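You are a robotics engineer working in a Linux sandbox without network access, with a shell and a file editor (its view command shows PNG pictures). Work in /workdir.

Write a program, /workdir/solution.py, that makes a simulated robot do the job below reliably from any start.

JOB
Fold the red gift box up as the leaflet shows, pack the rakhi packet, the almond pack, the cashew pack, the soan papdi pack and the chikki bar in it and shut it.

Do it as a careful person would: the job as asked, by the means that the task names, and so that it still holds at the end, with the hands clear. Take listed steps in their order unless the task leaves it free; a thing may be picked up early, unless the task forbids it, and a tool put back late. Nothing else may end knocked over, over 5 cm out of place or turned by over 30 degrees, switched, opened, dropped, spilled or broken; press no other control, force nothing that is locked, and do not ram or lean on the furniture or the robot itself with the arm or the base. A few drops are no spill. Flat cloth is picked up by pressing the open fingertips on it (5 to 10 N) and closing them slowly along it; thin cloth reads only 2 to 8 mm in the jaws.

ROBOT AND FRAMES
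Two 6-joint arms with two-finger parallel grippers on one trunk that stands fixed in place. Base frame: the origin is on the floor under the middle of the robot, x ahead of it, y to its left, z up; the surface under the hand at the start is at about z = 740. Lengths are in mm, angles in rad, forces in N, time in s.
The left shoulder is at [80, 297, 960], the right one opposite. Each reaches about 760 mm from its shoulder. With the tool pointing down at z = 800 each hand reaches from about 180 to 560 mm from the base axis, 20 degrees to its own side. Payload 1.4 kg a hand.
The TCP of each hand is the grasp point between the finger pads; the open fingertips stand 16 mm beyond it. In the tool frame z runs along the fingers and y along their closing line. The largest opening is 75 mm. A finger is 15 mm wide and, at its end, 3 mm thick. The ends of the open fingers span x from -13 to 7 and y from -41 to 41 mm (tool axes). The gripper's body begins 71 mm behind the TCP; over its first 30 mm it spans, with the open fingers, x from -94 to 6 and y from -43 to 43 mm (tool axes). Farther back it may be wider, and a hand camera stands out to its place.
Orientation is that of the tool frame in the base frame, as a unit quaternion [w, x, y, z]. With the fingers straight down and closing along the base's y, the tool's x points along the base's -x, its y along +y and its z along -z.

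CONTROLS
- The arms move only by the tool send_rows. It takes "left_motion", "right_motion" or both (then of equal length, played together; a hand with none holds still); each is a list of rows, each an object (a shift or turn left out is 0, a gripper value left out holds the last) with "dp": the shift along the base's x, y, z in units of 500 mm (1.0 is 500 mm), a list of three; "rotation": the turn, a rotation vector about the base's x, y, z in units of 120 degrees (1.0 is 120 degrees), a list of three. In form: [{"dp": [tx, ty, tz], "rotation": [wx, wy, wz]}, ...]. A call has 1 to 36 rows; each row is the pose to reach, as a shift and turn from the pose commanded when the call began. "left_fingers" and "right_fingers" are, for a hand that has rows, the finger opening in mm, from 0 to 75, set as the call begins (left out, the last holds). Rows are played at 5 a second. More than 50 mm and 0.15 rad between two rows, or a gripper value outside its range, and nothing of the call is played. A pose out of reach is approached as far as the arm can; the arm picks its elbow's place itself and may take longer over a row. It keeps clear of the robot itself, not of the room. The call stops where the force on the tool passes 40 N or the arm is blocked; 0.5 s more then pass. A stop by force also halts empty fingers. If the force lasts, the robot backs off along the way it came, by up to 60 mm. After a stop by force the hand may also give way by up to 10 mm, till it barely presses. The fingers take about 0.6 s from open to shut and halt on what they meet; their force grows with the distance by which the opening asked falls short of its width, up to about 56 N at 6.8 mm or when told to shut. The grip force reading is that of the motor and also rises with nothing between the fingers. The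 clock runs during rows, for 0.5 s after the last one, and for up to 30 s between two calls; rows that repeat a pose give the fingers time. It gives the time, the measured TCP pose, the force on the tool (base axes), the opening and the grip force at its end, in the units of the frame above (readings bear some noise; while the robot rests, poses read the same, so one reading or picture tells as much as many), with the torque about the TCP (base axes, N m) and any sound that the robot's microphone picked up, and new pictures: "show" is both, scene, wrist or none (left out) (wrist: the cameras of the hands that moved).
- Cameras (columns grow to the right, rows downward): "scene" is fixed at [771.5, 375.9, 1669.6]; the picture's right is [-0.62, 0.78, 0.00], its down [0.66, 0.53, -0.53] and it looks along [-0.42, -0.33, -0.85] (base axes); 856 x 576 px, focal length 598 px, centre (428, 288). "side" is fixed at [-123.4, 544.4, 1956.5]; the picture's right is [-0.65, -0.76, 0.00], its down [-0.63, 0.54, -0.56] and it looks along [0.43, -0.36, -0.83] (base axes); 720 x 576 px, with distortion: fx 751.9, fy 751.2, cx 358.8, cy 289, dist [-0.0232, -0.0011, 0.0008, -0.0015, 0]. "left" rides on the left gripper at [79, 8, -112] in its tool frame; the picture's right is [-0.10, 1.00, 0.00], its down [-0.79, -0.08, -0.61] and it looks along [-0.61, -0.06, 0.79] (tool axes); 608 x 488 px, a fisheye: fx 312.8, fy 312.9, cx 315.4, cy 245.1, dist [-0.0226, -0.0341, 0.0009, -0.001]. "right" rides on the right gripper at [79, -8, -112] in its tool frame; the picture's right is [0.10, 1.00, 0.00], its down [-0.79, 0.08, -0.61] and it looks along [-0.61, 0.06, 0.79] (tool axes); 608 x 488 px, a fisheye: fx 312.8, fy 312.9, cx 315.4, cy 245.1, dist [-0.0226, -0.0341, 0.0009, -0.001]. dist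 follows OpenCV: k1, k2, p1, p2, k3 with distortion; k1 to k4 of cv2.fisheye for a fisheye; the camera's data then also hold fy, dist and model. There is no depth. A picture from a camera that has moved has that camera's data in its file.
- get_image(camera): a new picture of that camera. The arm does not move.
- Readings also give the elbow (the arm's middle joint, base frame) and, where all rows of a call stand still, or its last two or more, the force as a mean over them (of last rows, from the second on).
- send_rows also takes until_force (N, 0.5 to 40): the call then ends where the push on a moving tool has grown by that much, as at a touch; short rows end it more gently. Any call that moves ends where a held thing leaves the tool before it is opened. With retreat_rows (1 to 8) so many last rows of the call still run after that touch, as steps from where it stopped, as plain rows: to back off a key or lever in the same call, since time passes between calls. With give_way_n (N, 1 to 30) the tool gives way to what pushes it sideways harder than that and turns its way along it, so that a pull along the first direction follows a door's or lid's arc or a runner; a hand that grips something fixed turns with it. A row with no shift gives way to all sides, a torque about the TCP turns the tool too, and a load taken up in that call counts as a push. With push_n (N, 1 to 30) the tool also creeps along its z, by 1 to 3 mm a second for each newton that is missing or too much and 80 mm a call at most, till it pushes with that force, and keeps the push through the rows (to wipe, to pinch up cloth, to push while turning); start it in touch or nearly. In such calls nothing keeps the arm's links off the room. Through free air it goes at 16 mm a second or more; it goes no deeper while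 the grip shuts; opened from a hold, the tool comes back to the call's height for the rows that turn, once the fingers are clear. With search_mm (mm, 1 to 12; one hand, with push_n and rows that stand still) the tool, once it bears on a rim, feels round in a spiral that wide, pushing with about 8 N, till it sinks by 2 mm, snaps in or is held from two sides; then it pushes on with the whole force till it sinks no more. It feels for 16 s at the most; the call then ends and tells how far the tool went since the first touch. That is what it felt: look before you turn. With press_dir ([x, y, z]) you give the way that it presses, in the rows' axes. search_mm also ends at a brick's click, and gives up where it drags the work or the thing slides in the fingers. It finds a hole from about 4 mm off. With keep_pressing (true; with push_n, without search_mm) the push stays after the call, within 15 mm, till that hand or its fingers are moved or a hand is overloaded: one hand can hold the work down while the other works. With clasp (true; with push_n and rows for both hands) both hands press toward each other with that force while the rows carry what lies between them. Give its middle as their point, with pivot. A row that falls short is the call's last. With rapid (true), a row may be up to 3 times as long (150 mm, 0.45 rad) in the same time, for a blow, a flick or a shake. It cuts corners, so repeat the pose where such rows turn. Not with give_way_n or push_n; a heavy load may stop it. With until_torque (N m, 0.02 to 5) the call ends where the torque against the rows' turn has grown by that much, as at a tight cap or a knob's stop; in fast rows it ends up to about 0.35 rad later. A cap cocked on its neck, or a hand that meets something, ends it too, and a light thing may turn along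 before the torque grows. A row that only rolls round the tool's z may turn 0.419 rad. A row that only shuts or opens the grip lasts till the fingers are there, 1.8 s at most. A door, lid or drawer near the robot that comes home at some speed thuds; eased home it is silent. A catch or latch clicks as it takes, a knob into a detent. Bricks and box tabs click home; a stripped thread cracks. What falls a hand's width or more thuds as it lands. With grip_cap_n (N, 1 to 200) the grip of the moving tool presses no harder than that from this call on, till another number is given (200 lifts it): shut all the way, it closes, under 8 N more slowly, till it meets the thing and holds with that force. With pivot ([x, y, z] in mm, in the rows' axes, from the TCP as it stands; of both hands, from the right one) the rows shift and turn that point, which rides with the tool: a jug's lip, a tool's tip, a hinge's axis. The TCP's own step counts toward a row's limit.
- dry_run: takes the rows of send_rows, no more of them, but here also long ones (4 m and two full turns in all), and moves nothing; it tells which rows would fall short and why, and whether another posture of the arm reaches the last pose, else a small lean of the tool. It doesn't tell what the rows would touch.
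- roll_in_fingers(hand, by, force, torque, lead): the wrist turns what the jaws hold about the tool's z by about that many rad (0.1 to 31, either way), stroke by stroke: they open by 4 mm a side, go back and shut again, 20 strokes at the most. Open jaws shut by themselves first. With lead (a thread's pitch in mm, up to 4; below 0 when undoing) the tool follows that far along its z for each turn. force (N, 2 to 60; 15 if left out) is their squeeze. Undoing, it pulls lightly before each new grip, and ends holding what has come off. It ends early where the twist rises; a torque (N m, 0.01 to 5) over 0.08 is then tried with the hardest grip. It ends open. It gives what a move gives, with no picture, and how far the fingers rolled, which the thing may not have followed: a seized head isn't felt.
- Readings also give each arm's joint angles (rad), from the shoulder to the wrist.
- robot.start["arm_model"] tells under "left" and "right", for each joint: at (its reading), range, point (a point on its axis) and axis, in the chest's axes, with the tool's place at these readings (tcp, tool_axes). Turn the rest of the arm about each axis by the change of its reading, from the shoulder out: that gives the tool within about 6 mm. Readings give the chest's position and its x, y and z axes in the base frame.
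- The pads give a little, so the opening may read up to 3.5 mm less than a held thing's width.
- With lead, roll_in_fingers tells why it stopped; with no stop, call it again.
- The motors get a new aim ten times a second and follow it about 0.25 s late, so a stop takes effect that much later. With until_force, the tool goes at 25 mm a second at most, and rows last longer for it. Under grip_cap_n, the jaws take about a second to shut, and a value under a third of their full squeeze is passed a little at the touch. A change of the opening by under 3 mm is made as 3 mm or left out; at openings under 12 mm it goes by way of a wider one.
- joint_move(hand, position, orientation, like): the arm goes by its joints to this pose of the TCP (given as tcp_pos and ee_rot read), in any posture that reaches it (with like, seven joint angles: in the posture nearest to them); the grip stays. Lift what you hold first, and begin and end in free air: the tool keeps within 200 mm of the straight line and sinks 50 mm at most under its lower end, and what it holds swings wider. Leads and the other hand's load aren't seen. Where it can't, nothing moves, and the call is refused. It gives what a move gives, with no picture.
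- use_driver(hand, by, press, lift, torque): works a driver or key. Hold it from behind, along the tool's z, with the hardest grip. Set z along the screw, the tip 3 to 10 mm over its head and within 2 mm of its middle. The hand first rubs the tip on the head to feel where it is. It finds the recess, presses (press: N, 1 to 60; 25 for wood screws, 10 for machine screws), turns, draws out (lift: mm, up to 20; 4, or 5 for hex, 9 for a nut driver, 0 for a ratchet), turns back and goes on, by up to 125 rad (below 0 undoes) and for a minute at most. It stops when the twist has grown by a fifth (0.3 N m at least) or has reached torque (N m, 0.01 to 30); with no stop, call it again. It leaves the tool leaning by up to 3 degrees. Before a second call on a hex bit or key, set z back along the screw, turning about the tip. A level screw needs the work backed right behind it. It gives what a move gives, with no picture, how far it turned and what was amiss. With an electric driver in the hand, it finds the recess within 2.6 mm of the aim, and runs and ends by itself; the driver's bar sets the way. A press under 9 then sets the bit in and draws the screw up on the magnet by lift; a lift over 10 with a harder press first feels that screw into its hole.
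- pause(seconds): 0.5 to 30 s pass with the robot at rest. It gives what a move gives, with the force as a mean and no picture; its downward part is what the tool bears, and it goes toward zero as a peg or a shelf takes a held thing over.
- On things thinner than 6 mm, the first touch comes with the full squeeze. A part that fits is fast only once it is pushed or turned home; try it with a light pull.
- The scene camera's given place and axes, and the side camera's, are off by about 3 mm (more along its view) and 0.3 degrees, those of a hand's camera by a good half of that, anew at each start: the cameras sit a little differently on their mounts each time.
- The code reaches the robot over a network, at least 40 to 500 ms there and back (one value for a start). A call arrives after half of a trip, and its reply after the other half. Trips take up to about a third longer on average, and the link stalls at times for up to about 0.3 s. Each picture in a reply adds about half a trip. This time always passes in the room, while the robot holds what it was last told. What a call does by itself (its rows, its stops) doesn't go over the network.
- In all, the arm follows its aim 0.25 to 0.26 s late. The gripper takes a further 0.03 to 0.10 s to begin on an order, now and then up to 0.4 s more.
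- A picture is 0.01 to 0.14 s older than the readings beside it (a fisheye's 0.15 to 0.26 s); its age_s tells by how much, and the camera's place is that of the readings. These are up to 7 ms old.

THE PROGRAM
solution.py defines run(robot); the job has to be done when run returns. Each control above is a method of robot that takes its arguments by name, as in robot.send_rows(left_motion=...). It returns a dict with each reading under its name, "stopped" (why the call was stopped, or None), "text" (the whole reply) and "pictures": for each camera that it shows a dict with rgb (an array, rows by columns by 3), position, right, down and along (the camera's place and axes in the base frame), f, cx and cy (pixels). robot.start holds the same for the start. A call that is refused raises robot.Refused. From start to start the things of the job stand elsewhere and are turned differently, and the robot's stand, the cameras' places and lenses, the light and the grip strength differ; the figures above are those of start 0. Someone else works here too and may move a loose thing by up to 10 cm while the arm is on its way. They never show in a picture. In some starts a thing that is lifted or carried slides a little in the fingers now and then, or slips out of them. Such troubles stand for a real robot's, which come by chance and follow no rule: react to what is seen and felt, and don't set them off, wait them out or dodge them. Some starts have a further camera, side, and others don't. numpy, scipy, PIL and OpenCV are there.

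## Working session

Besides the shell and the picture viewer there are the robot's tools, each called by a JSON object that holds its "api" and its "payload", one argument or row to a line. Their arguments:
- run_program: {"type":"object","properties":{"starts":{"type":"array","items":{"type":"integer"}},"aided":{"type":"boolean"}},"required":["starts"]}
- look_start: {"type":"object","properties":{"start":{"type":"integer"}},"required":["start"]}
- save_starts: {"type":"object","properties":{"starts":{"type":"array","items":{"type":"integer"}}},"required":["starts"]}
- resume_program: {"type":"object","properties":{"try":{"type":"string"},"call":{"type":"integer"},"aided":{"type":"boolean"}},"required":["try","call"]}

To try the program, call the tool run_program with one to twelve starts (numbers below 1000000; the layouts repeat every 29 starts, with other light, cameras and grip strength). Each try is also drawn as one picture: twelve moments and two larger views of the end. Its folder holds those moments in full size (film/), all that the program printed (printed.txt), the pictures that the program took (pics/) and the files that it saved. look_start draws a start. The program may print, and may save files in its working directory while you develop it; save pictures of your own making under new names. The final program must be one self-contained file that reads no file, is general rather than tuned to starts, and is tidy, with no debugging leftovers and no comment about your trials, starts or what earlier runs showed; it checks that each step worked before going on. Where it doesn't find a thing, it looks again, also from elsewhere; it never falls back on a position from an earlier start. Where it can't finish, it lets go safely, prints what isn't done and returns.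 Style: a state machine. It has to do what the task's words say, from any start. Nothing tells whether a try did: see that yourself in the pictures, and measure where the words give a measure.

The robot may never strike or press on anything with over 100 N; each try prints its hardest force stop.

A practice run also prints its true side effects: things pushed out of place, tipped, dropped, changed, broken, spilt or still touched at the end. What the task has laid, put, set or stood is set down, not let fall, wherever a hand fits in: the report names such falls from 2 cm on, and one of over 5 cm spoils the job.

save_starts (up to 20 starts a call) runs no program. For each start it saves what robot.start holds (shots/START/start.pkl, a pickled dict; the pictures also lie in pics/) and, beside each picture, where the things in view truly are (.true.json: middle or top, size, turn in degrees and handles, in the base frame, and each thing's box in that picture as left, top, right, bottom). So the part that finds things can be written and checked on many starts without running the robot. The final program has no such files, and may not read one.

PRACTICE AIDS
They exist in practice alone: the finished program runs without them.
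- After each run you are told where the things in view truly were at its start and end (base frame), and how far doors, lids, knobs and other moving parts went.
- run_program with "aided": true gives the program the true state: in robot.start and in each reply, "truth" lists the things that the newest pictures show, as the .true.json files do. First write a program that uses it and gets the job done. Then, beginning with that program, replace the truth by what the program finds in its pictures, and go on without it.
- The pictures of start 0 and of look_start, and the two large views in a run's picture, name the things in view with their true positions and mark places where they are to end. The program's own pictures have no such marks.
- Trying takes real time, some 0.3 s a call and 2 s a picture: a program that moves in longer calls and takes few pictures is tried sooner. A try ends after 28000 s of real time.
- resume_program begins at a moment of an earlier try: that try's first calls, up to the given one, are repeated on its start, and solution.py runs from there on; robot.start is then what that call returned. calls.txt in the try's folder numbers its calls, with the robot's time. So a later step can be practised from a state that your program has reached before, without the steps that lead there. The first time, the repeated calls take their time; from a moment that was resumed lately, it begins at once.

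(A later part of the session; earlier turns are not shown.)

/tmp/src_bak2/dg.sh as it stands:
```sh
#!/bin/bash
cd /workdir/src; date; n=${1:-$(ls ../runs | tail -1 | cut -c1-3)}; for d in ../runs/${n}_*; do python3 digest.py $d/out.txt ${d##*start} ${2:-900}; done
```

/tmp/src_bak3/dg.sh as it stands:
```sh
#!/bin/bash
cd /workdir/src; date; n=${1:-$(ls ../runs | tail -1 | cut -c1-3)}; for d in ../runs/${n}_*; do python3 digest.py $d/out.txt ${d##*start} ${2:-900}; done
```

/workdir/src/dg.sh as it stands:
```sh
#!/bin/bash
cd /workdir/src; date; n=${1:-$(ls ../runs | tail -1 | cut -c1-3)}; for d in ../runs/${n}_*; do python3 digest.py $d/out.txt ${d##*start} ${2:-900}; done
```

{"api": "run_program", "payload": {
  "starts": [30,31,33,36,38,40,49,43],
  "aided": true
}}

```text
start 30: the program ran to its end; ended at 981 s after 410 calls; force stops 0; side effects: none; picture: runs/056_start30/film.png
truly, at the start (base frame, mm): red gift box middle [479.0, 5.0, 741.0], turned 179.0 degrees; rakhi packet middle [337.0, 292.0, 748.0], turned -92.0 degrees; red gift box inside top [479.0, 3.0, 743.0], turned 179.0 degrees; almond pack middle [432.0, 383.0, 750.0], turned 160.0 degrees; cashew pack middle [711.0, 218.0, 750.0], turned -159.0 degrees; soan papdi pack middle [525.0, 281.0, 750.0], turned -178.0 degrees; chikki bar middle [322.0, -445.0, 748.0], turned -1.0 degrees; red gift box lid flap middle [475.0, -320.0, 741.0], turned to 0.0 degrees (shut 90.0, open 0.0); red gift box right lid wing middle [358.0, -218.0, 741.0], turned to 0.0 degrees (shut 90.0, open 0.0); red gift box lid middle [476.0, -216.0, 741.0], turned to 0.0 degrees (shut 90.0, open 0.0); red gift box left lid wing middle [594.0, -221.0, 741.0], turned to 0.0 degrees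 (shut 90.0, open 0.0); red gift box right back ear middle [349.0, -106.0, 741.0], turned to 0.0 degrees (shut 90.0, open 0.0); red gift box back wall middle [477.0, -108.0, 741.0], turned to -0.0 degrees (shut 90.0, open 0.0)
truly, at the end (base frame, mm): red gift box middle [394.0, 29.0, 741.0], turned -177.0 degrees; red gift box wall top middle [390.0, 112.0, 795.0], turned to 80.9 degrees (shut 90.0, open 0.0); red gift box front wall middle [389.0, 115.0, 768.0], turned to 89.5 degrees (shut 90.0, open 0.0); red gift box inner wall middle [390.0, 108.0, 770.0], turned to 98.2 degrees (shut 90.0, open 0.0); red gift box lid flap middle [390.0, 104.0, 772.0], turned to 87.3 degrees (shut 90.0, open 0.0); red gift box right back ear middle [327.0, -59.0, 768.0], turned to 89.5 degrees (shut 90.0, open 0.0); red gift box back wall middle [399.0, -59.0, 768.0], turned to 87.6 degrees (shut 90.0, open 0.0); red gift box lid middle [394.0, 21.0, 794.0], turned to 92.5 degrees (shut 90.0, open 0.0); red gift box right lid wing middle [299.0, 20.0, 774.0], turned to 95.1 degrees (shut 90.0, open 0.0); red gift box right side middle [293.0, 23.0, 768.0], turned to 89.9 degrees (shut 90.0, open 0.0); red gift box left side middle [496.0, 34.0, 768.0], turned to 89.6 degrees (shut 90.0, open 0.0)
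truly, parts that move: red gift box lid flap turns from 90 (shut) to 0 (open) degrees: 0 at the start, 0 to 150 on the way, 87.3 at the end; red gift box right lid wing turns from 90 (shut) to 0 (open) degrees: 0 at the start, 0 to 172 on the way, 95.1 at the end; red gift box lid turns from 90 (shut) to 0 (open) degrees: 0 at the start, -1.3 to 93.3 on the way, 92.5 at the end; red gift box left lid wing turns from 90 (shut) to 0 (open) degrees: 0 at the start, 0 to 172 on the way, 96.9 at the end; red gift box right back ear turns from 90 (shut) to 0 (open) degrees: 0 at the start, -76.4 to 172 on the way, 89.5 at the end; red gift box back wall turns from 90 (shut) to 0 (open) degrees: -0 at the start, -3.9 to 90.5 on the way, 87.6 at the end; red gift box right front ear turns from 90 (shut) to 0 (open) degrees: -0 at the start, -78.8 to 169.4 on the way, 89.6 at the end; red gift box front wall turns from 90 (shut) to 0 (open) degrees: -0 at the start, -0.3 to 90.5 on the way, 89.5 at the end
The box is folded, packed and shut.

start 31: the program ran to its end; ended at 882 s after 456 calls; force stops 0; side effects: none; picture: runs/056_start31/film.png
truly, at the start (base frame, mm): red gift box middle [480.0, 141.0, 741.0], turned 149.0 degrees; rakhi packet middle [525.0, 490.0, 748.0], turned -24.0 degrees; red gift box inside top [480.0, 140.0, 743.0], turned 149.0 degrees; almond pack middle [557.0, 329.0, 753.0], turned 178.0 degrees; cashew pack middle [378.0, 386.0, 750.0], turned -137.0 degrees; soan papdi pack middle [689.0, 343.0, 750.0], turned 165.0 degrees; chikki bar middle [562.0, -331.0, 748.0], turned -140.0 degrees; red gift box right lid wing middle [264.0, 9.0, 741.0], turned to 0.0 degrees (shut 90.0, open 0.0); red gift box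 lid middle [366.0, -48.0, 741.0], turned to 0.0 degrees (shut 90.0, open 0.0); red gift box lid flap middle [313.0, -137.0, 741.0], turned to 0.0 degrees (shut 90.0, open 0.0); red gift box right back ear middle [313.0, 111.0, 741.0], turned to 0.0 degrees (shut 90.0, open 0.0); red gift box back wall middle [422.0, 44.0, 741.0], turned to 0.0 degrees (shut 90.0, open 0.0); red gift box left lid wing middle [465.0, -112.0, 741.0], turned to 0.0 degrees (shut 90.0, open 0.0); red gift box right side middle [371.0, 207.0, 741.0], turned to 0.0 degrees (shut 90.0, open 0.0); red gift box left back ear middle [532.0, -21.0, 741.0], turned to 0.0 degrees (shut 90.0, open 0.0); red gift box left side middle [590.0, 75.0, 742.0], turned to -0.0 degrees (shut 90.0, open 0.0)
truly, at the end (base frame, mm): red gift box wall top middle [380.0, 116.0, 795.0], turned to 82.5 degrees (shut 90.0, open 0.0); red gift box front wall middle [379.0, 119.0, 768.0], turned to 89.5 degrees (shut 90.0, open 0.0); red gift box inner wall middle [380.0, 112.0, 769.0], turned to 96.7 degrees (shut 90.0, open 0.0); red gift box right back ear middle [316.0, -54.0, 768.0], turned to 89.5 degrees (shut 90.0, open 0.0); red gift box back wall middle [388.0, -55.0, 768.0], turned to 87.7 degrees (shut 90.0, open 0.0); red gift box lid middle [384.0, 25.0, 792.0], turned to 94.0 degrees (shut 90.0, open 0.0); red gift box right side middle [282.0, 27.0, 768.0], turned to 89.7 degrees (shut 90.0, open 0.0); red gift box right lid wing middle [288.0, 23.0, 771.0], turned to 92.5 degrees (shut 90.0, open 0.0); red gift box left side middle [485.0, 37.0, 768.0], turned to 89.7 degrees (shut 90.0, open 0.0)
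truly, parts that move: red gift box right lid wing turns from 90 (shut) to 0 (open) degrees: 0 at the start, 0 to 172 on the way, 92.5 at the end; red gift box lid turns from 90 (shut) to 0 (open) degrees: 0 at the start, -1.4 to 94 on the way, 94 at the end; red gift box lid flap turns from 90 (shut) to 0 (open) degrees: 0 at the start, 0 to 146.6 on the way, 85.8 at the end; red gift box right back ear turns from 90 (shut) to 0 (open) degrees: 0 at the start, -77.9 to 166.6 on the way, 89.5 at the end; red gift box back wall turns from 90 (shut) to 0 (open) degrees: 0 at the start, -3.5 to 88.4 on the way, 87.7 at the end; red gift box left lid wing turns from 90 (shut) to 0 (open) degrees: 0 at the start, 0 to 172 on the way, 95.2 at the end; red gift box right side turns from 90 (shut) to 0 (open) degrees: 0 at the start, 0 to 161.4 on the way, 89.7 at the end; red gift box left back ear turns from 90 (shut) to 0 (open) degrees: 0 at the start, -66 to 168.2 on the way, 85.5 at the end
Trouble: no free way for the right arm
The box is folded, packed and shut.

start 33: the program ran to its end; ended at 473 s after 208 calls; force stops 1, the hardest at 40 N; side effects: none; picture: runs/056_start33/film.png
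truly, at the start (base frame, mm): red gift box middle [511.0, 121.0, 741.0], turned -166.0 degrees; rakhi packet middle [768.0, 241.0, 748.0], turned -104.0 degrees; red gift box inside top [512.0, 120.0, 743.0], turned -166.0 degrees; almond pack middle [418.0, 408.0, 750.0], turned -21.0 degrees; cashew pack middle [494.0, 289.0, 753.0], turned -11.0 degrees; soan papdi pack middle [623.0, 465.0, 750.0], turned -134.0 degrees; chikki bar middle [558.0, -393.0, 748.0], turned -139.0 degrees; red gift box right back ear middle [414.0, -18.0, 741.0], turned to 0.0 degrees (shut 90.0, open 0.0); red gift box right side middle [387.0, 91.0, 741.0], turned to -0.0 degrees (shut 90.0, open 0.0); red gift box right lid wing middle [451.0, -125.0, 741.0], turned to 0.0 degrees (shut 90.0, open 0.0); red gift box right front ear middle [360.0, 200.0, 742.0], turned to -0.0 degrees (shut 90.0, open 0.0); red gift box back wall middle [538.0, 12.0, 741.0], turned to 0.0 degrees (shut 90.0, open 0.0); red gift box lid middle [564.0, -93.0, 741.0], turned to 0.0 degrees (shut 90.0, open 0.0); red gift box front wall middle [484.0, 231.0, 741.0], turned to -0.0 degrees (shut 90.0, open 0.0); red gift box lid flap middle [589.0, -194.0, 741.0], turned to 0.0 degrees (shut 90.0, open 0.0); red gift box wall top middle [477.0, 260.0, 741.0], turned to 0.0 degrees (shut 90.0, open 0.0)
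truly, at the end (base frame, mm): red gift box middle [316.0, -2.0, 741.0], turned -159.0 degrees; rakhi packet middle [768.0, 241.0, 748.0], turned -104.0 degrees; red gift box inside top [316.0, -4.0, 743.0], turned -159.0 degrees; almond pack middle [418.0, 408.0, 750.0], turned -21.0 degrees; cashew pack middle [474.0, 489.0, 750.0], turned 1.0 degrees; soan papdi pack middle [623.0, 465.0, 750.0], turned -134.0 degrees; chikki bar middle [558.0, -393.0, 748.0], turned -139.0 degrees; red gift box right lid wing middle [286.0, -254.0, 746.0], turned to 13.1 degrees (shut 90.0, open 0.0); red gift box lid flap middle [431.0, -306.0, 742.0], turned to 0.3 degrees (shut 90.0, open 0.0); red gift box lid middle [395.0, -209.0, 742.0], turned to -0.0 degrees (shut 90.0, open 0.0); red gift box right back ear middle [249.0, -146.0, 767.0], turned to -19.4 degrees (shut 90.0, open 0.0); red gift box inner wall middle [254.0, 159.0, 746.0], turned to 7.9 degrees (shut 90.0, open 0.0); red gift box left front ear middle [387.0, 145.0, 761.0], turned to 0.5 degrees (shut 90.0, open 0.0); red gift box wall top middle [264.0, 131.0, 742.0], turned to 1.7 degrees (shut 90.0, open 0.0); red gift box back wall middle [356.0, -108.0, 742.0], turned to 0.0 degrees (shut 90.0, open 0.0); red gift box front wall middle [275.0, 104.0, 741.0], turned to -0.0 degrees (shut 90.0, open 0.0)
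truly, parts that move: red gift box right back ear turns from 90 (shut) to 0 (open) degrees: 0 at the start, -78.8 to 0.2 on the way, -19.4 at the end; red gift box right side turns from 90 (shut) to 0 (open) degrees: -0 at the start, -0 to 161.8 on the way, 84.8 at the end; red gift box right lid wing turns from 90 (shut) to 0 (open) degrees: 0 at the start, 0 to 36.1 on the way, 13.1 at the end; red gift box right front ear turns from 90 (shut) to 0 (open) degrees: -0 at the start, -78.8 to 0.1 on the way, -39.2 at the end; red gift box back wall turns from 90 (shut) to 0 (open) degrees: 0 at the start, -1.2 to 0.2 on the way, 0 at the end; red gift box lid turns from 90 (shut) to 0 (open) degrees: 0 at the start, -0.1 to 0.1 on the way, -0 at the end; red gift box front wall turns from 90 (shut) to 0 (open) degrees: -0 at the start, -0.3 to 0.5 on the way, -0 at the end; red gift box lid flap turns from 90 (shut) to 0 (open) degrees: 0 at the start, 0 to 0.4 on the way, 0.3 at the end
Trouble: the carton does not look as expected
Trouble: the carton does not look as expected
Trouble: the hands cannot get at the carton to slide it
Trouble: the hands cannot get at the carton to slide it
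Not done: folding the sides up, folding the ears in, folding the front wall, locking the front wall, folding the wings and the flap, folding the back wall, shutting the lid, packing the rakhi packet, packing the almond pack, packing the cashew pack, packing the soan papdi pack, packing the chikki bar

start 36: the program ran to its end; ended at 1211 s after 515 calls; force stops 0; side effects: none; picture: runs/056_start36/film.png
truly, at the start (base frame, mm): red gift box middle [449.0, 114.0, 741.0], turned -164.0 degrees; rakhi packet middle [364.0, 400.0, 748.0], turned -158.0 degrees; red gift box inside top [449.0, 112.0, 743.0], turned -164.0 degrees; almond pack middle [496.0, 412.0, 750.0], turned 179.0 degrees; cashew pack middle [372.0, 296.0, 753.0], turned -99.0 degrees; soan papdi pack middle [513.0, 321.0, 752.0], turned 172.0 degrees; chikki bar middle [339.0, -257.0, 748.0], turned 132.0 degrees; red gift box inner wall middle [403.0, 280.0, 741.0], turned to 0.0 degrees (shut 90.0, open 0.0); red gift box wall top middle [411.0, 252.0, 741.0], turned to -0.0 degrees (shut 90.0, open 0.0); red gift box front wall middle [419.0, 223.0, 741.0], turned to -0.0 degrees (shut 90.0, open 0.0); red gift box right front ear middle [295.0, 188.0, 742.0], turned to -0.0 degrees (shut 90.0, open 0.0); red gift box right lid wing middle [396.0, -134.0, 741.0], turned to 0.0 degrees (shut 90.0, open 0.0); red gift box left front ear middle [542.0, 256.0, 742.0], turned to -0.0 degrees (shut 90.0, open 0.0); red gift box right side middle [325.0, 79.0, 741.0], turned to -0.0 degrees (shut 90.0, open 0.0); red gift box lid flap middle [536.0, -199.0, 741.0], turned to 0.0 degrees (shut 90.0, open 0.0); red gift box left side middle [572.0, 148.0, 741.0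], turned to 0.0 degrees (shut 90.0, open 0.0)
truly, at the end (base frame, mm): red gift box middle [391.0, 78.0, 741.0], turned -175.0 degrees; rakhi packet middle [393.0, 38.0, 751.0], turned -177.0 degrees; red gift box inside top [391.0, 77.0, 743.0], turned -175.0 degrees; almond pack middle [429.0, 114.0, 753.0], turned -174.0 degrees; cashew pack middle [349.0, 104.0, 753.0], turned 4.0 degrees; soan papdi pack middle [422.0, 113.0, 773.0], turned 6.0 degrees; chikki bar middle [392.0, 36.0, 768.0], turned -176.0 degrees; red gift box wall top middle [384.0, 162.0, 795.0], turned to 82.6 degrees (shut 90.0, open 0.0); red gift box front wall middle [384.0, 165.0, 768.0], turned to 89.5 degrees (shut 90.0, open 0.0); red gift box inner wall middle [384.0, 158.0, 769.0], turned to 96.6 degrees (shut 90.0, open 0.0); red gift box right side middle [289.0, 70.0, 768.0], turned to 89.1 degrees (shut 90.0, open 0.0); red gift box right lid wing middle [303.0, -16.0, 863.0], turned to 93.7 degrees (shut 90.0, open 0.0); red gift box lid middle [400.0, -29.0, 863.0], turned to 48.7 degrees (shut 90.0, open 0.0); red gift box lid flap middle [397.0, 4.0, 954.0], turned to 53.3 degrees (shut 90.0, open 0.0); red gift box left side middle [493.0, 87.0, 768.0], turned to 88.8 degrees (shut 90.0, open 0.0); red gift box right back ear middle [326.0, -12.0, 768.0], turned to 87.9 degrees (shut 90.0, open 0.0)
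truly, parts that move: red gift box inner wall turns from 90 (shut) to 0 (open) degrees: 0 at the start, -0.2 to 107.1 on the way, 96.6 at the end; red gift box wall top turns from 90 (shut) to 0 (open) degrees: -0 at the start, -0 to 97.3 on the way, 82.6 at the end; red gift box front wall turns from 90 (shut) to 0 (open) degrees: -0 at the start, -0.3 to 90.5 on the way, 89.5 at the end; red gift box right front ear turns from 90 (shut) to 0 (open) degrees: -0 at the start, -78.9 to 172 on the way, 89.6 at the end; red gift box right lid wing turns from 90 (shut) to 0 (open) degrees: 0 at the start, 0 to 172 on the way, 93.7 at the end; red gift box left front ear turns from 90 (shut) to 0 (open) degrees: -0 at the start, -63 to 172 on the way, 89.6 at the end; red gift box right side turns from 90 (shut) to 0 (open) degrees: -0 at the start, -0 to 161.4 on the way, 89.1 at the end; red gift box lid flap turns from 90 (shut) to 0 (open) degrees: 0 at the start, 0 to 151.4 on the way, 53.3 at the end
Trouble: the carton does not lie as expected
Not done: shutting the lid

start 38: the program ran to its end; ended at 665 s after 311 calls; force stops 0; side effects: none; picture: runs/056_start38/film.png
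truly, at the start (base frame, mm): red gift box middle [505.0, 154.0, 741.0], turned -175.0 degrees; rakhi packet middle [477.0, 357.0, 751.0], turned -43.0 degrees; red gift box inside top [505.0, 152.0, 743.0], turned -175.0 degrees; almond pack middle [462.0, 487.0, 750.0], turned 60.0 degrees; cashew pack middle [766.0, 411.0, 750.0], turned 24.0 degrees; soan papdi pack middle [655.0, 414.0, 750.0], turned -145.0 degrees; chikki bar middle [678.0, -257.0, 748.0], turned 119.0 degrees; red gift box right back ear middle [387.0, 31.0, 741.0], turned to 0.0 degrees (shut 90.0, open 0.0); red gift box right lid wing middle [406.0, -80.0, 741.0], turned to 0.0 degrees (shut 90.0, open 0.0); red gift box right side middle [377.0, 143.0, 741.0], turned to 0.0 degrees (shut 90.0, open 0.0); red gift box right front ear middle [368.0, 255.0, 741.0], turned to -0.0 degrees (shut 90.0, open 0.0); red gift box back wall middle [514.0, 41.0, 741.0], turned to 0.0 degrees (shut 90.0, open 0.0); red gift box lid middle [523.0, -67.0, 741.0], turned to 0.0 degrees (shut 90.0, open 0.0); red gift box inner wall middle [491.0, 326.0, 741.0], turned to 0.0 degrees (shut 90.0, open 0.0); red gift box wall top middle [493.0, 296.0, 741.0], turned to -0.0 degrees (shut 90.0, open 0.0); red gift box front wall middle [496.0, 266.0, 741.0], turned to -0.0 degrees (shut 90.0, open 0.0)
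truly, at the end (base frame, mm): red gift box middle [342.0, -4.0, 742.0], turned -155.0 degrees; rakhi packet middle [414.0, 591.0, 748.0], turned 0.0 degrees; red gift box inside top [342.0, -6.0, 743.0], turned -155.0 degrees; almond pack middle [462.0, 487.0, 750.0], turned 60.0 degrees; cashew pack middle [766.0, 411.0, 750.0], turned 24.0 degrees; soan papdi pack middle [655.0, 414.0, 750.0], turned -145.0 degrees; chikki bar middle [653.0, -323.0, 748.0], turned 180.0 degrees; red gift box right lid wing middle [331.0, -257.0, 746.0], turned to 12.4 degrees (shut 90.0, open 0.0); red gift box right back ear middle [275.0, -152.0, 764.0], turned to -38.9 degrees (shut 90.0, open 0.0); red gift box lid middle [436.0, -204.0, 744.0], turned to -0.1 degrees (shut 90.0, open 0.0); red gift box left front ear middle [398.0, 147.0, 765.0], turned to 0.2 degrees (shut 90.0, open 0.0); red gift box lid flap middle [480.0, -298.0, 745.0], turned to 0.3 degrees (shut 90.0, open 0.0); red gift box inner wall middle [268.0, 152.0, 744.0], turned to 4.7 degrees (shut 90.0, open 0.0); red gift box wall top middle [281.0, 125.0, 740.0], turned to 3.9 degrees (shut 90.0, open 0.0); red gift box back wall middle [390.0, -107.0, 743.0], turned to 0.1 degrees (shut 90.0, open 0.0); red gift box front wall middle [293.0, 98.0, 740.0], turned to -0.0 degrees (shut 90.0, open 0.0)
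truly, parts that move: red gift box right back ear turns from 90 (shut) to 0 (open) degrees: 0 at the start, -78.9 to 0.2 on the way, -38.9 at the end; red gift box right lid wing turns from 90 (shut) to 0 (open) degrees: 0 at the start, 0 to 36.3 on the way, 12.4 at the end; red gift box right side turns from 90 (shut) to 0 (open) degrees: 0 at the start, -0.2 to 161.6 on the way, 84.3 at the end; red gift box right front ear turns from 90 (shut) to 0 (open) degrees: -0 at the start, -78.2 to 0.1 on the way, -38.5 at the end; red gift box back wall turns from 90 (shut) to 0 (open) degrees: 0 at the start, -0.7 to 0.3 on the way, 0.1 at the end; red gift box lid turns from 90 (shut) to 0 (open) degrees: 0 at the start, -0.3 to 0 on the way, -0.1 at the end; red gift box inner wall turns from 90 (shut) to 0 (open) degrees: 0 at the start, -0.3 to 22.5 on the way, 4.7 at the end; red gift box wall top turns from 90 (shut) to 0 (open) degrees: -0 at the start, -0 to 17.6 on the way, 3.9 at the end
Trouble: the carton does not look as expected
Trouble: the carton does not look as expected
Trouble: the carton does not look as expected
Trouble: the carton does not look as expected
Not done: folding the sides up, folding the ears in, folding the front wall, locking the front wall, folding the wings and the flap, folding the back wall, shutting the lid, packing the rakhi packet, packing the almond pack, packing the cashew pack, packing the soan papdi pack, packing the chikki bar

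start 40: the program ran to its end; ended at 1235 s after 563 calls; force stops 1, the hardest at 40 N; side effects: none; picture: runs/056_start40/film.png
truly, at the start (base frame, mm): red gift box middle [498.0, 4.0, 742.0], turned 142.0 degrees; rakhi packet middle [706.0, 250.0, 748.0], turned 27.0 degrees; red gift box inside top [497.0, 3.0, 743.0], turned 142.0 degrees; almond pack middle [370.0, 219.0, 750.0], turned -59.0 degrees; cashew pack middle [473.0, 288.0, 750.0], turned -145.0 degrees; soan papdi pack middle [461.0, 400.0, 750.0], turned -166.0 degrees; chikki bar middle [580.0, -465.0, 748.0], turned 11.0 degrees; red gift box right front ear middle [467.0, 172.0, 742.0], turned to -0.0 degrees (shut 90.0, open 0.0); red gift box right side middle [397.0, 84.0, 742.0], turned to -0.0 degrees (shut 90.0, open 0.0); red gift box lid flap middle [296.0, -251.0, 742.0], turned to -0.0 degrees (shut 90.0, open 0.0); red gift box left lid wing middle [451.0, -245.0, 742.0], turned to 0.0 degrees (shut 90.0, open 0.0); red gift box front wall middle [568.0, 93.0, 742.0], turned to -0.0 degrees (shut 90.0, open 0.0); red gift box right back ear middle [328.0, -5.0, 742.0], turned to -0.0 degrees (shut 90.0, open 0.0); red gift box wall top middle [587.0, 117.0, 742.0], turned to -0.0 degrees (shut 90.0, open 0.0); red gift box lid middle [361.0, -169.0, 742.0], turned to 0.1 degrees (shut 90.0, open 0.0); red gift box inner wall middle [605.0, 140.0, 742.0], turned to 0.0 degrees (shut 90.0, open 0.0)
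truly, at the end (base frame, mm): red gift box middle [385.0, 94.0, 741.0], turned -178.0 degrees; rakhi packet middle [388.0, 58.0, 751.0], turned 1.0 degrees; red gift box inside top [385.0, 93.0, 743.0], turned -178.0 degrees; almond pack middle [426.0, 127.0, 753.0], turned 1.0 degrees; cashew pack middle [346.0, 126.0, 753.0], turned -179.0 degrees; soan papdi pack middle [424.0, 125.0, 773.0], turned -178.0 degrees; chikki bar middle [384.0, 53.0, 768.0], turned 0.0 degrees; red gift box wall top middle [382.0, 178.0, 795.0], turned to 83.3 degrees (shut 90.0, open 0.0); red gift box right front ear middle [310.0, 175.0, 769.0], turned to 89.6 degrees (shut 90.0, open 0.0); red gift box front wall middle [382.0, 181.0, 768.0], turned to 89.5 degrees (shut 90.0, open 0.0); red gift box inner wall middle [382.0, 174.0, 769.0], turned to 95.8 degrees (shut 90.0, open 0.0); red gift box right side middle [283.0, 91.0, 768.0], turned to 88.8 degrees (shut 90.0, open 0.0); red gift box lid flap middle [388.0, 13.0, 958.0], turned to 38.9 degrees (shut 90.0, open 0.0); red gift box right lid wing middle [291.0, 3.0, 863.0], turned to 88.8 degrees (shut 90.0, open 0.0); red gift box lid middle [389.0, -15.0, 863.0], turned to 48.5 degrees (shut 90.0, open 0.0); red gift box left side middle [487.0, 98.0, 768.0], turned to 89.2 degrees (shut 90.0, open 0.0)
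truly, parts that move: red gift box right front ear turns from 90 (shut) to 0 (open) degrees: -0 at the start, -78.4 to 168.2 on the way, 89.6 at the end; red gift box right side turns from 90 (shut) to 0 (open) degrees: -0 at the start, -0 to 161.2 on the way, 88.8 at the end; red gift box lid flap turns from 90 (shut) to 0 (open) degrees: -0 at the start, -0 to 148.6 on the way, 38.9 at the end; red gift box left lid wing turns from 90 (shut) to 0 (open) degrees: 0 at the start, 0 to 172 on the way, 95.1 at the end; red gift box front wall turns from 90 (shut) to 0 (open) degrees: -0 at the start, -0.2 to 90.5 on the way, 89.5 at the end; red gift box right back ear turns from 90 (shut) to 0 (open) degrees: -0 at the start, -75.2 to 172 on the way, 98.1 at the end; red gift box wall top turns from 90 (shut) to 0 (open) degrees: -0 at the start, -0 to 97.6 on the way, 83.3 at the end; red gift box lid turns from 90 (shut) to 0 (open) degrees: 0.1 at the start, -1.7 to 88 on the way, 48.5 at the end
Trouble: the carton does not look as expected
Trouble: the carton does not lie as expected
Trouble: the carton does not lie as expected
Trouble: the carton does not lie as expected
Not done: shutting the lid

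start 49: the program ran to its end; ended at 909 s after 477 calls; force stops 0; side effects: none; picture: runs/056_start49/film.png
truly, at the start (base frame, mm): red gift box middle [446.0, -209.0, 742.0], turned 21.0 degrees; rakhi packet middle [378.0, 416.0, 748.0], turned -30.0 degrees; red gift box inside top [445.0, -208.0, 743.0], turned 21.0 degrees; almond pack middle [406.0, 214.0, 750.0], turned 129.0 degrees; cashew pack middle [561.0, 292.0, 750.0], turned -29.0 degrees; soan papdi pack middle [531.0, 171.0, 750.0], turned -18.0 degrees; chikki bar middle [344.0, -427.0, 748.0], turned -56.0 degrees; red gift box left back ear middle [286.0, -149.0, 742.0], turned to -0.0 degrees (shut 90.0, open 0.0); red gift box left lid wing middle [257.0, -40.0, 742.0], turned to 0.0 degrees (shut 90.0, open 0.0); red gift box back wall middle [406.0, -103.0, 742.0], turned to -0.1 degrees (shut 90.0, open 0.0); red gift box left side middle [326.0, -254.0, 742.0], turned to -0.0 degrees (shut 90.0, open 0.0); red gift box lid middle [368.0, -2.0, 742.0], turned to 0.1 degrees (shut 90.0, open 0.0); red gift box left front ear middle [365.0, -360.0, 742.0], turned to -0.0 degrees (shut 90.0, open 0.0); red gift box lid flap middle [332.0, 95.0, 742.0], turned to -0.0 degrees (shut 90.0, open 0.0); red gift box right back ear middle [526.0, -59.0, 742.0], turned to -0.0 degrees (shut 90.0, open 0.0); red gift box front wall middle [485.0, -315.0, 742.0], turned to -0.0 degrees (shut 90.0, open 0.0)
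truly, at the end (base frame, mm): red gift box wall top middle [377.0, -107.0, 795.0], turned to 81.3 degrees (shut 90.0, open 0.0); red gift box front wall middle [377.0, -110.0, 768.0], turned to 89.5 degrees (shut 90.0, open 0.0); red gift box inner wall middle [378.0, -103.0, 769.0], turned to 97.8 degrees (shut 90.0, open 0.0); red gift box lid flap middle [378.0, -98.0, 773.0], turned to 87.5 degrees (shut 90.0, open 0.0); red gift box left back ear middle [313.0, 63.0, 768.0], turned to 89.5 degrees (shut 90.0, open 0.0); red gift box back wall middle [385.0, 64.0, 768.0], turned to 87.6 degrees (shut 90.0, open 0.0); red gift box lid middle [382.0, -16.0, 795.0], turned to 92.3 degrees (shut 90.0, open 0.0); red gift box left lid wing middle [286.0, -15.0, 774.0], turned to 93.7 degrees (shut 90.0, open 0.0); red gift box left side middle [280.0, -19.0, 768.0], turned to 89.6 degrees (shut 90.0, open 0.0); red gift box right lid wing middle [477.0, -24.0, 774.0], turned to 94.8 degrees (shut 90.0, open 0.0); red gift box right side middle [483.0, -28.0, 768.0], turned to 89.6 degrees (shut 90.0, open 0.0)
truly, parts that move: red gift box left back ear turns from 90 (shut) to 0 (open) degrees: -0 at the start, -77.2 to 169.2 on the way, 89.5 at the end; red gift box left lid wing turns from 90 (shut) to 0 (open) degrees: 0 at the start, 0 to 172 on the way, 93.7 at the end; red gift box back wall turns from 90 (shut) to 0 (open) degrees: -0.1 at the start, -2.7 to 90.5 on the way, 87.6 at the end; red gift box left side turns from 90 (shut) to 0 (open) degrees: -0 at the start, -0.1 to 161.5 on the way, 89.6 at the end; red gift box lid turns from 90 (shut) to 0 (open) degrees: 0.1 at the start, -1.3 to 92.8 on the way, 92.3 at the end; red gift box left front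 ear turns from 90 (shut) to 0 (open) degrees: -0 at the start, -78.9 to 171.3 on the way, 89.6 at the end; red gift box lid flap turns from 90 (shut) to 0 (open) degrees: -0 at the start, -0 to 152.9 on the way, 87.5 at the end; red gift box right back ear turns from 90 (shut) to 0 (open) degrees: -0 at the start, -64.9 to 171.3 on the way, 87.5 at the end
The box is folded, packed and shut.

start 43: the program ran to its end; ended at 853 s after 438 calls; force stops 0; side effects: none; picture: runs/056_start43/film.png
truly, at the start (base frame, mm): red gift box middle [339.0, -27.0, 741.0], turned -179.0 degrees; rakhi packet middle [287.0, 364.0, 748.0], turned -17.0 degrees; red gift box inside top [339.0, -29.0, 743.0], turned -179.0 degrees; almond pack middle [334.0, 242.0, 750.0], turned -86.0 degrees; cashew pack middle [478.0, 216.0, 750.0], turned 12.0 degrees; soan papdi pack middle [581.0, 120.0, 750.0], turned 133.0 degrees; chikki bar middle [481.0, -363.0, 748.0], turned -125.0 degrees; red gift box right side middle [211.0, -28.0, 741.0], turned to 0.0 degrees (shut 90.0, open 0.0); red gift box right back ear middle [212.0, -141.0, 741.0], turned to 0.0 degrees (shut 90.0, open 0.0); red gift box back wall middle [340.0, -140.0, 741.0], turned to -0.0 degrees (shut 90.0, open 0.0); red gift box right front ear middle [210.0, 84.0, 741.0], turned to -0.0 degrees (shut 90.0, open 0.0); red gift box inner wall middle [337.0, 145.0, 741.0], turned to -0.0 degrees (shut 90.0, open 0.0); red gift box wall top middle [338.0, 116.0, 741.0], turned to -0.0 degrees (shut 90.0, open 0.0); red gift box front wall middle [338.0, 86.0, 741.0], turned to -0.0 degrees (shut 90.0, open 0.0); red gift box left side middle [467.0, -26.0, 741.0], turned to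 0.0 degrees (shut 90.0, open 0.0); red gift box right lid wing middle [224.0, -253.0, 741.0], turned to 0.0 degrees (shut 90.0, open 0.0)
truly, at the end (base frame, mm): red gift box middle [381.0, 24.0, 741.0], turned -177.0 degrees; red gift box wall top middle [377.0, 107.0, 795.0], turned to 80.6 degrees (shut 90.0, open 0.0); red gift box front wall middle [377.0, 110.0, 768.0], turned to 89.5 degrees (shut 90.0, open 0.0); red gift box inner wall middle [377.0, 103.0, 770.0], turned to 98.5 degrees (shut 90.0, open 0.0); red gift box lid flap middle [378.0, 99.0, 775.0], turned to 88.1 degrees (shut 90.0, open 0.0); red gift box right back ear middle [313.0, -63.0, 768.0], turned to 89.5 degrees (shut 90.0, open 0.0); red gift box back wall middle [385.0, -64.0, 768.0], turned to 87.6 degrees (shut 90.0, open 0.0); red gift box lid middle [382.0, 16.0, 796.0], turned to 91.5 degrees (shut 90.0, open 0.0); red gift box right lid wing middle [285.0, 16.0, 775.0], turned to 92.5 degrees (shut 90.0, open 0.0); red gift box right side middle [280.0, 19.0, 768.0], turned to 89.6 degrees (shut 90.0, open 0.0); red gift box left lid wing middle [476.0, 25.0, 775.0], turned to 94.9 degrees (shut 90.0, open 0.0); red gift box left side middle [483.0, 28.0, 768.0], turned to 89.6 degrees (shut 90.0, open 0.0); gift box leaflet middle [706.0, -195.0, 873.0], turned -87.0 degrees
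truly, parts that move: red gift box right side turns from 90 (shut) to 0 (open) degrees: 0 at the start, 0 to 161.8 on the way, 89.6 at the end; red gift box right back ear turns from 90 (shut) to 0 (open) degrees: 0 at the start, -78.3 to 169.8 on the way, 89.5 at the end; red gift box back wall turns from 90 (shut) to 0 (open) degrees: -0 at the start, -3.2 to 90.5 on the way, 87.6 at the end; red gift box right front ear turns from 90 (shut) to 0 (open) degrees: -0 at the start, -78.9 to 172 on the way, 89.6 at the end; red gift box inner wall turns from 90 (shut) to 0 (open) degrees: -0 at the start, -0.5 to 106.9 on the way, 98.5 at the end; red gift box wall top turns from 90 (shut) to 0 (open) degrees: -0 at the start, -0 to 97.2 on the way, 80.6 at the end; red gift box front wall turns from 90 (shut) to 0 (open) degrees: -0 at the start, -0.2 to 90.5 on the way, 89.5 at the end; red gift box left side turns from 90 (shut) to 0 (open) degrees: 0 at the start, 0 to 158.5 on the way, 89.6 at the end
The box is folded, packed and shut.
```

```bash
cd /workdir/src; ./dg.sh 056 | cut -c1-520; cd ../runs; grep -A28 "SLIDE THE CARTON" 056_start33/out.txt | grep -v settle | head -34 | cut -c1-220
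```

```text
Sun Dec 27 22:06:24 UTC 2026
30 ^Rl ^Sl slide slide pI pW+ pS+ fS+ dragl pS- fS- EARS sS- sS+ fFr tuck [HEARD r 2 (left held thing left the tool; the co] [STOP r 2 (left held thing left the tool; the com] fW+ pW- fW- pF fF fB ^Rl ^Al drawCl! ^Cl ^Sl ^Kr shut OK 980
31 drawKr ^Al ^Kr slide slide slide pI pW+ pS+ fS+ dragl pS- fS- EARS sS- sS+ fFr tuck fW+ pW- fW- pF fF fB ^Rl ^Al ^Cl drawSl ^Sl ^Kr shut [TROUBLE no free way for the right arm] shut OK 881
33 ^Cl slide slide pI pW+ pS+! fS+ dragl pS- fS- [STOP r 19 (left arm was blocked (hand on somethi] [STOP r 4 (left F 40 N (the readings are from aft] [TROUBLE the carton does not look as expected] dragr dragr fS- [STOP r 16 (left arm was blocked (hand on somethi] [STOP r 8 (left arm was blocked (hand on somethin] [TROUBLE the carton does not look as expected] [TROUBLE the hands cannot get at the carton to sl] [TROUBLE the hands cannot get at the carton to sl] END SIDES t 473.0
36 ^Sl ^Cl ^Kr slide slide pI pW+ pS+ fS+ dragl pS- fS- e- [OOR fold the ear aft-] [relocate (-12, -25, 3) 0.07] ^Kr dragr a- [OOR fold the ear fore+] [relocate (12, 25, -3) 0.69] dragl e+ [OOR fold the ear aft+] [relocate (12, -25, 3) 0.12] dragl a+ sS- sS+ fFr tuck fW+ pW- fW- [STOP None ['right hand out of reach, approached ] [STOP None ['right hand out of reach, approached ] pF fF fB ^Rl ^Al ^Cl ^Sl ^Kr shut shut [TROUBLE the carton does not lie as expected] END SHUT t 1211.2
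38 ^Rl drawKr ^Kr slide slide pI pW+ pS+! fS+ dragl pS- fS- [STOP r 19 (left arm was blocked (hand on somethi] [STOP r 8 (left arm was blocked (hand on somethin] [TROUBLE the carton does not look as expected] dragr! dragr fS- [STOP r 15 (left arm was blocked (hand on somethi] [STOP r 8 (left arm was blocked (hand on somethin] [TROUBLE the carton does not look as expected] dragr! dragr fS- [STOP r 15 (left arm was blocked (hand on somethi] [STOP r 8 (left arm was blocked (hand on somethin] [TROUBLE the carton does n
40 ^Cl ^Al slide slide slide pI pW+ pS+ fS+ dragl pS- fS- [STOP r 5 (right F 40 N (the readings are from af] [TROUBLE the carton does not look as expected] dragl fS- e- [OOR fold the ear aft-] [relocate (-12, -25, 3) 0.06] dragr a- [OOR fold the ear fore+] [relocate (0, 25, -3) 0.74] dragl e+ [OOR fold the ear aft+] [relocate (12, -25, 3) 0.01] dragl a+ sS- sS+ fFr tuck [OOR fold the wing+] [relocate (0, 0, 0) 1.61] dragl fW+ pW- fW- pF fF fB drawRl! ^Rl ^Al ^Cl ^Sl ^Kr shut shut [TROUBLE the carton does not lie as
43 ^Kr ^Al ^Cl ^Sl slide pI pW+ pS+ fS+ dragl pS- fS- EARS sS- sS+ fFr tuck fW+ pW- fW- pF fF fB ^Rl ^Al ^Cl ^Sl ^Kr shut OK 852
49 ^Kr ^Cl ^Al ^Sl slide slide slide pI pW- pS- fS- dragr pS+ pS+ [STOP r 6 (right arm was blocked (hand on somethi] fS+ e+ a+ e- a- sS+ sS- fFr tuck fW- pW+ fW+ pF fF fB ^Rl ^Al ^Cl ^Sl ^Kr shut OK 909
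93 t=200 SLIDE THE CARTON  left score 1.86 at [103.   0.  29.] z [0.04, 0.0, -1.0] x [-0.0, 1.0, 0.0] 
94 see left 99/111  [-1.2 -2.3] -0.3 
95 see left 102/115  [-1.2 -2.3] -0.3 
99   pinch [ 1.6 -1.8  9.3] aim [ 0.5  0.  12. ] w 2.5 g 22.3 F [-0. -0.  1.] tr 3 0.01 side+=87 fore+=-40 aft+=-40 [454.0, 26.0, 741.0] -178.0 
102   dragged [154.9   2.4  16.1] aim [155.8   0.1  13.4] w 2.5 g 21.4 F [-1.  1. -1.] tr 6 0.02 top=2 side+=86 fore+=-40 aft+=-40 [401.0, 21.0, 745.0] -178.0 
103 predicted [403.8  17.4] -177.92844235209205
104 see left 110/130  [ 0.3 -2.5] 0.6 
105 see scene 179/183  [-0.3 -3. ] 0.5 
106 see side 188/194  [-0.3 -3. ] 0.5 
106 CK SIDES [401.  18.] -178 top=3 inner=6 side+=87 fore+=-39 aft+=-39 wing+=13
106 t=220 PRY UP THE SIDE-  left score -0.28 at [-125.  -58.   18.] z [-0.04, -0.0, -1.0] x [0.0, -1.0, 0.0] 
108 see left 124/130  [-0.2 -3.2] 0.5 
109 see left 108/120  [-0.2 -3.2] 0.5 
112   land [56.4 61.  -7.7] aim [59.2 58.  -1.4] w 71.5 g 0.0 F [ 2. -1. 10.] tr 49 0.11  [401.0, 21.0, 742.0] -178.0 
114   seat [ 51.3  62.4 -12.4] aim [53.3 60.7 -8.2] w 61.0 g 1.4 F [-2.  1. 26.] tr 113 0.25  [402.0, 21.0, 741.0] -178.0 
116   nip [ 51.   61.9 -14.2] aim [ 49.8  62.4 -12.4] w 58.0 g 11.7 F [-3.  2. 28.] tr 115 0.23  [402.0, 21.0, 741.0] -178.0 
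117   lean 12 [-8.1 59.7 -8.3] aim [-8.2 62.  -9. ] w 57.8 g 9.7 F [ 2.  1. 27.] tr 119 0.30 side-=11 [402.0, 21.0, 741.0] -178.0 
118   lean 24 [-9.  59.9 -7.7] aim [-8.2 62.  -9. ] w 56.0 g 9.4 F [ 1.  1. 24.] tr 124 0.34 side-=22 [402.0, 21.0, 741.0] -178.0 
119   lean 26 [-10.5  59.7  -8.8] aim [-8.2 62.  -9. ] w 48.2 g 0.1 F [-0.  2. 19.] tr 121 0.35 side-=8 [401.0, 21.0, 742.0] -178.0 
121 see left 120/126  [-0.8 -2.5] 0.5 
121 CK SIDES [401.  18.] -178 top=2 inner=7 side+=86 fore+=-40 aft+=-39 wing+=13 side-=8
121 t=256 FOLD THE SIDE-  left score 0.25 at [-130.  -61.   21.] z [-0.07, -0.5, -0.86] x [-0.1, 0.9, -0.5] | right score 1.04 at [ 6. 61. 19.] z [-0.2, 0.06, -0.98] x [-0.9, 0.3, 0.2] gap 38
123 see right 216/250  [-0.8 -2.1] 0.4 
--
147 t=311 SLIDE THE CARTON  right score 0.89 at [104.  32.  30.] z [-0.11, 0.4, -0.91] x [-0.4, 0.8, 0.4] 
148 see right 150/157  [ 0.6 -2.7] -0.4 
149 see right 148/158  [ 0.6 -2.7] -0.4 
151   pinch [ 3.7 28.8 10.8] aim [ 1.1 30.  12. ] w 2.5 g 23.9 F [ 1. -0.  1.] tr 1 0.02 side+=86 fore+=-39 aft+=-5 [320.0, -17.0, 741.0] -153.0 
152   dragged [55.1 -5.7 16.8] aim [53.9 -5.2 15.8] w 2.5 g 24.3 F [-0.  1.  0.] tr 4 0.01 top=2 side+=85 fore+=-39 aft+=-5 wing+=13 side-=39 [368.0, 8.0, 742.0] -168.0 
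153 predicted [371.8   3.2] -167.58156110262172
154 see right 158/162  [ 1.5 -2.4] -0.4 aft+=-40/-19
155 see scene 103/108  [ 1.2 -2.3] -0.5 aft+=-40/-19
156 see side 95/97  [ 1.2 -2.3] -0.5 aft+=-40/-19
156 CK SIDES [369.   6.] -167 top=2 inner=7 side+=85 fore+=-38 aft+=-40 wing+=14 side-=38
```

```bash
cd /workdir/runs; for s in 33 38 36 40 30; do echo == $s; grep -A16 -m1 "FOLD THE SIDE-" 056_start$s/out.txt | grep -vE "settle|see |scan" | sed -E 's/ +/ /g' | cut -c1-230; done
```

```text
== 33
121 t=256 FOLD THE SIDE- left score 0.25 at [-130. -61. 21.] z [-0.07, -0.5, -0.86] x [-0.1, 0.9, -0.5] | right score 1.04 at [ 6. 61. 19.] z [-0.2, 0.06, -0.98] x [-0.9, 0.3, 0.2] gap 38
124 press right 24 [ 0.6 0.1 25.1]
126 hook [48.9 57.3 -3.7] aim [52.2 58. -1.4] w 75.0 g 0.1 F [ 9. -1. 2.] tr 45 0.18 side-=8 [402.0, 20.0, 741.0] -178.0 
127 sweep [13.1 59.3 40.9] aim [ 7. 58. 40.1] w 75.0 g 0.4 F [ 7. -0. 0.] tr 34 0.12 side-=72 [401.0, 21.0, 741.0] -177.0 
128 STOP stopped in row 19 (left hand): the arm was blocked (hand on something outside); the commanded pose is now the measured one []
128 trail [[156.43, 0.56]]
128 sweep [10.8 61.5 25.2] aim [10.8 61.5 25.2] w 75.0 g 0.1 F [2. 0. 0.] tr 0 0.00 side-=47 [379.0, 15.0, 741.0] -172.0 
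129 STOP stopped in row 4 (left hand): the force on the tool passed its limit at 40 N (the readings are from after the stop); the commanded pose is now the measured one []
129 trail [[116.08, 0.42]]
129 more [-27.9 76.1 -3.3] aim [-27.9 76.1 -3.3] w 75.0 g 0.0 F [-0. 0. 1.] tr 0 0.00 side-=35 [349.0, -7.0, 741.0] -159.0 
== 38
135 t=274 FOLD THE SIDE- left score 0.10 at [-130. -61. 21.] z [-0.07, -0.5, -0.86] x [-0.1, 0.9, -0.5] | right score 0.88 at [ 3. 64. 19.] z [-0.37, 0.29, -0.88] x [-0.7, 0.5, 0.5] gap 28
138 press right 24 [ 2.1 1.9 26.3]
141 hook [46.9 57.6 -4.2] aim [52.2 58. -1.4] w 75.0 g 2.0 F [ 7. -0. 2.] tr 42 0.16 side-=8 [402.0, 23.0, 741.0] -178.0 
142 sweep [12.1 61.9 38.5] aim [ 6.9 58. 40.1] w 75.0 g 1.9 F [ 7. 1. -1.] tr 34 0.12 side-=68 aft-=-4 [398.0, 24.0, 741.0] -176.0 
143 STOP stopped in row 19 (left hand): the arm was blocked (hand on something outside); the commanded pose is now the measured one []
143 trail [[128.61, 0.48]]
143 sweep [-10.9 70.2 -1.8] aim [-10.9 70.2 -1.8] w 74.8 g 1.4 F [3. 1. 1.] tr 0 0.00 side-=75 aft-=-19 [383.0, 19.0, 742.0] -173.0 
144 STOP stopped in row 8 (left hand): the arm was blocked (hand on something outside); the commanded pose is now the measured one []
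144 trail [[122.18, 0.47]]
144 more [-13.8 70.3 -2.3] aim [-13.8 70.3 -2.3] w 74.8 g 0.4 F [ 2. -1. 0.] tr 0 0.00 side-=62 aft-=-12 [373.0, 12.0, 742.0] -169.0 
== 36
136 t=326 FOLD THE SIDE- right score 0.26 at [-130. 61. 21.] z [-0.11, 0.5, -0.86] x [-0.0, -0.9, -0.5] | left score 1.21 at [ 36. -61. 19.] z [-0.15, -0.14, -0.98] x [-0.7, -0.7, 0.2] gap 44
139 press left 24 [-0.8 1.5 26.1]
141 hook [ 46.6 -57. -4.3] aim [ 52.2 -58. -1.4] w 74.9 g 0.2 F [9. 1. 1.] tr 43 0.18 side-=7 [390.0, 20.0, 741.0] -178.0 
142 sweep [ 11. -62.4 40. ] aim [ 6.9 -58. 40.2] w 74.9 g 0.1 F [10. 0. -0.] tr 32 0.11 side-=68 [387.0, 18.0, 741.0] -179.0 
143 sweep [-48.9 -63. 11.9] aim [-38.6 -58. 12.9] w 74.9 g 0.1 F [ 4. -1. 18.] tr 106 0.36 side-=149 fore-=-35 aft-=-35 [387.0, 18.0, 741.0] -179.0 
144 more [-51.7 -63.2 7. ] aim [-38.6 -58. 9.9] w 74.9 g 0.1 F [ 4. -1. 18.] tr 103 0.35 side-=158 fore-=-63 aft-=-67 [387.0, 18.0, 741.0] -179.0 
149 CK SIDES [387. 20.] -179 inner=8 side+=86 fore+=-40 aft+=-38 wing+=11 side-=86 fore-=-31 aft-=-31
149 t=358 FOLD THE EAR FORE- left score 0.39 at [-112. -123. 31.] z [-0.17, -0.24, -0.96] x [0.1, -1.0, 0.2] | right score 1.63 at [ 41. 171. 19.] z [-0.16, -0.14, -0.98] x [-0.7, -0.6, 0.2] gap 41
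== 40
140 t=303 FOLD THE SIDE- right score 0.39 at [-130. 61. 21.] z [-0.11, 0.5, -0.86] x [-0.0, -0.9, -0.5] | left score 1.24 at [ 36. -61. 19.] z [-0.15, -0.14, -0.98] x [-0.7, -0.7, 0.2] gap 42
143 press left 24 [ 0.5 1.5 28.4]
147 STOP stopped in row 5 (right hand): the force on the tool passed its limit at 40 N (the readings are from after the stop); the commanded pose is now the measured one []
147 trail [[49.37, 0.17]]
147 hook [ 54.4 -57.5 -3.4] aim [ 54.4 -57.5 -3.4] w 74.7 g 0.1 F [2. 0. 2.] tr 0 0.00 side-=9 [386.0, 21.0, 741.0] -178.0 
148 sweep [-26.6 -59.6 29.5] aim [ 5.7 -58. 40.3] w 74.9 g 0.0 F [ 2. 0. -0.] tr 7 0.01 side-=12 [340.0, 18.0, 742.0] 179.0 
149 sweep [-95. -76.8 -5.3] aim [-38.6 -58. 12.9] w 74.6 g 0.0 F [ 1. -1. 18.] tr 63 0.18 side-=12 [338.0, 18.0, 741.0] 179.0 
150 more [-94.9 -76.9 -5.6] aim [-38.6 -58. 9.9] w 74.6 g 0.0 F [ 1. -1. 17.] tr 64 0.18 side-=12 [338.0, 18.0, 741.0] 179.0 
== 30
119 t=305 FOLD THE SIDE- left score 0.75 at [-131. -61. 23.] z [-0.13, -0.51, -0.85] x [-0.1, 0.9, -0.5] | right score 1.05 at [36. 61. 19.] z [-0.16, 0.13, -0.98] x [-0.8, 0.6, 0.2] gap 42
122 press right 24 [-0.2 0.1 25.3]
124 hook [45.7 57.2 -3.6] aim [51.5 58. -1.3] w 75.0 g 2.1 F [ 9. -0. 3.] tr 41 0.17 side-=8 [395.0, 26.0, 741.0] -178.0 
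125 sweep [ 9.3 59.4 40.9] aim [ 6.1 58. 40.3] w 75.0 g 1.9 F [ 8. -0. -0.] tr 32 0.12 side-=73 [394.0, 27.0, 741.0] -177.0 
126 sweep [-50.3 61. 10.6] aim [-38.6 58. 12.9] w 75.0 g 1.4 F [ 5. 1. 17.] tr 104 0.37 side-=155 fore-=-56 aft-=-56 [393.0, 27.0, 741.0] -177.0 
127 more [-51.2 61.1 8.5] aim [-38.6 58. 9.9] w 74.6 g 0.7 F [ 3. 1. 19.] tr 104 0.37 side-=158 fore-=-70 aft-=-65 [393.0, 27.0, 741.0] -177.0 
132 CK SIDES [388. 22.] -177 top=3 inner=6 side+=87 fore+=-41 aft+=-39 wing+=13 side-=88 fore-=-35 aft-=-32
132 t=340 FOLD THE EAR FORE- left score 0.58 at [-113. -129. 31.] z [-0.23, -0.19, -0.96] x [-0.2, -0.9, 0.2] | right score 1.65 at [ 41. 169. 19.] z [-0.2, 0.06, -0.98] x [-0.9, 0.3, 0.2] gap 121
```

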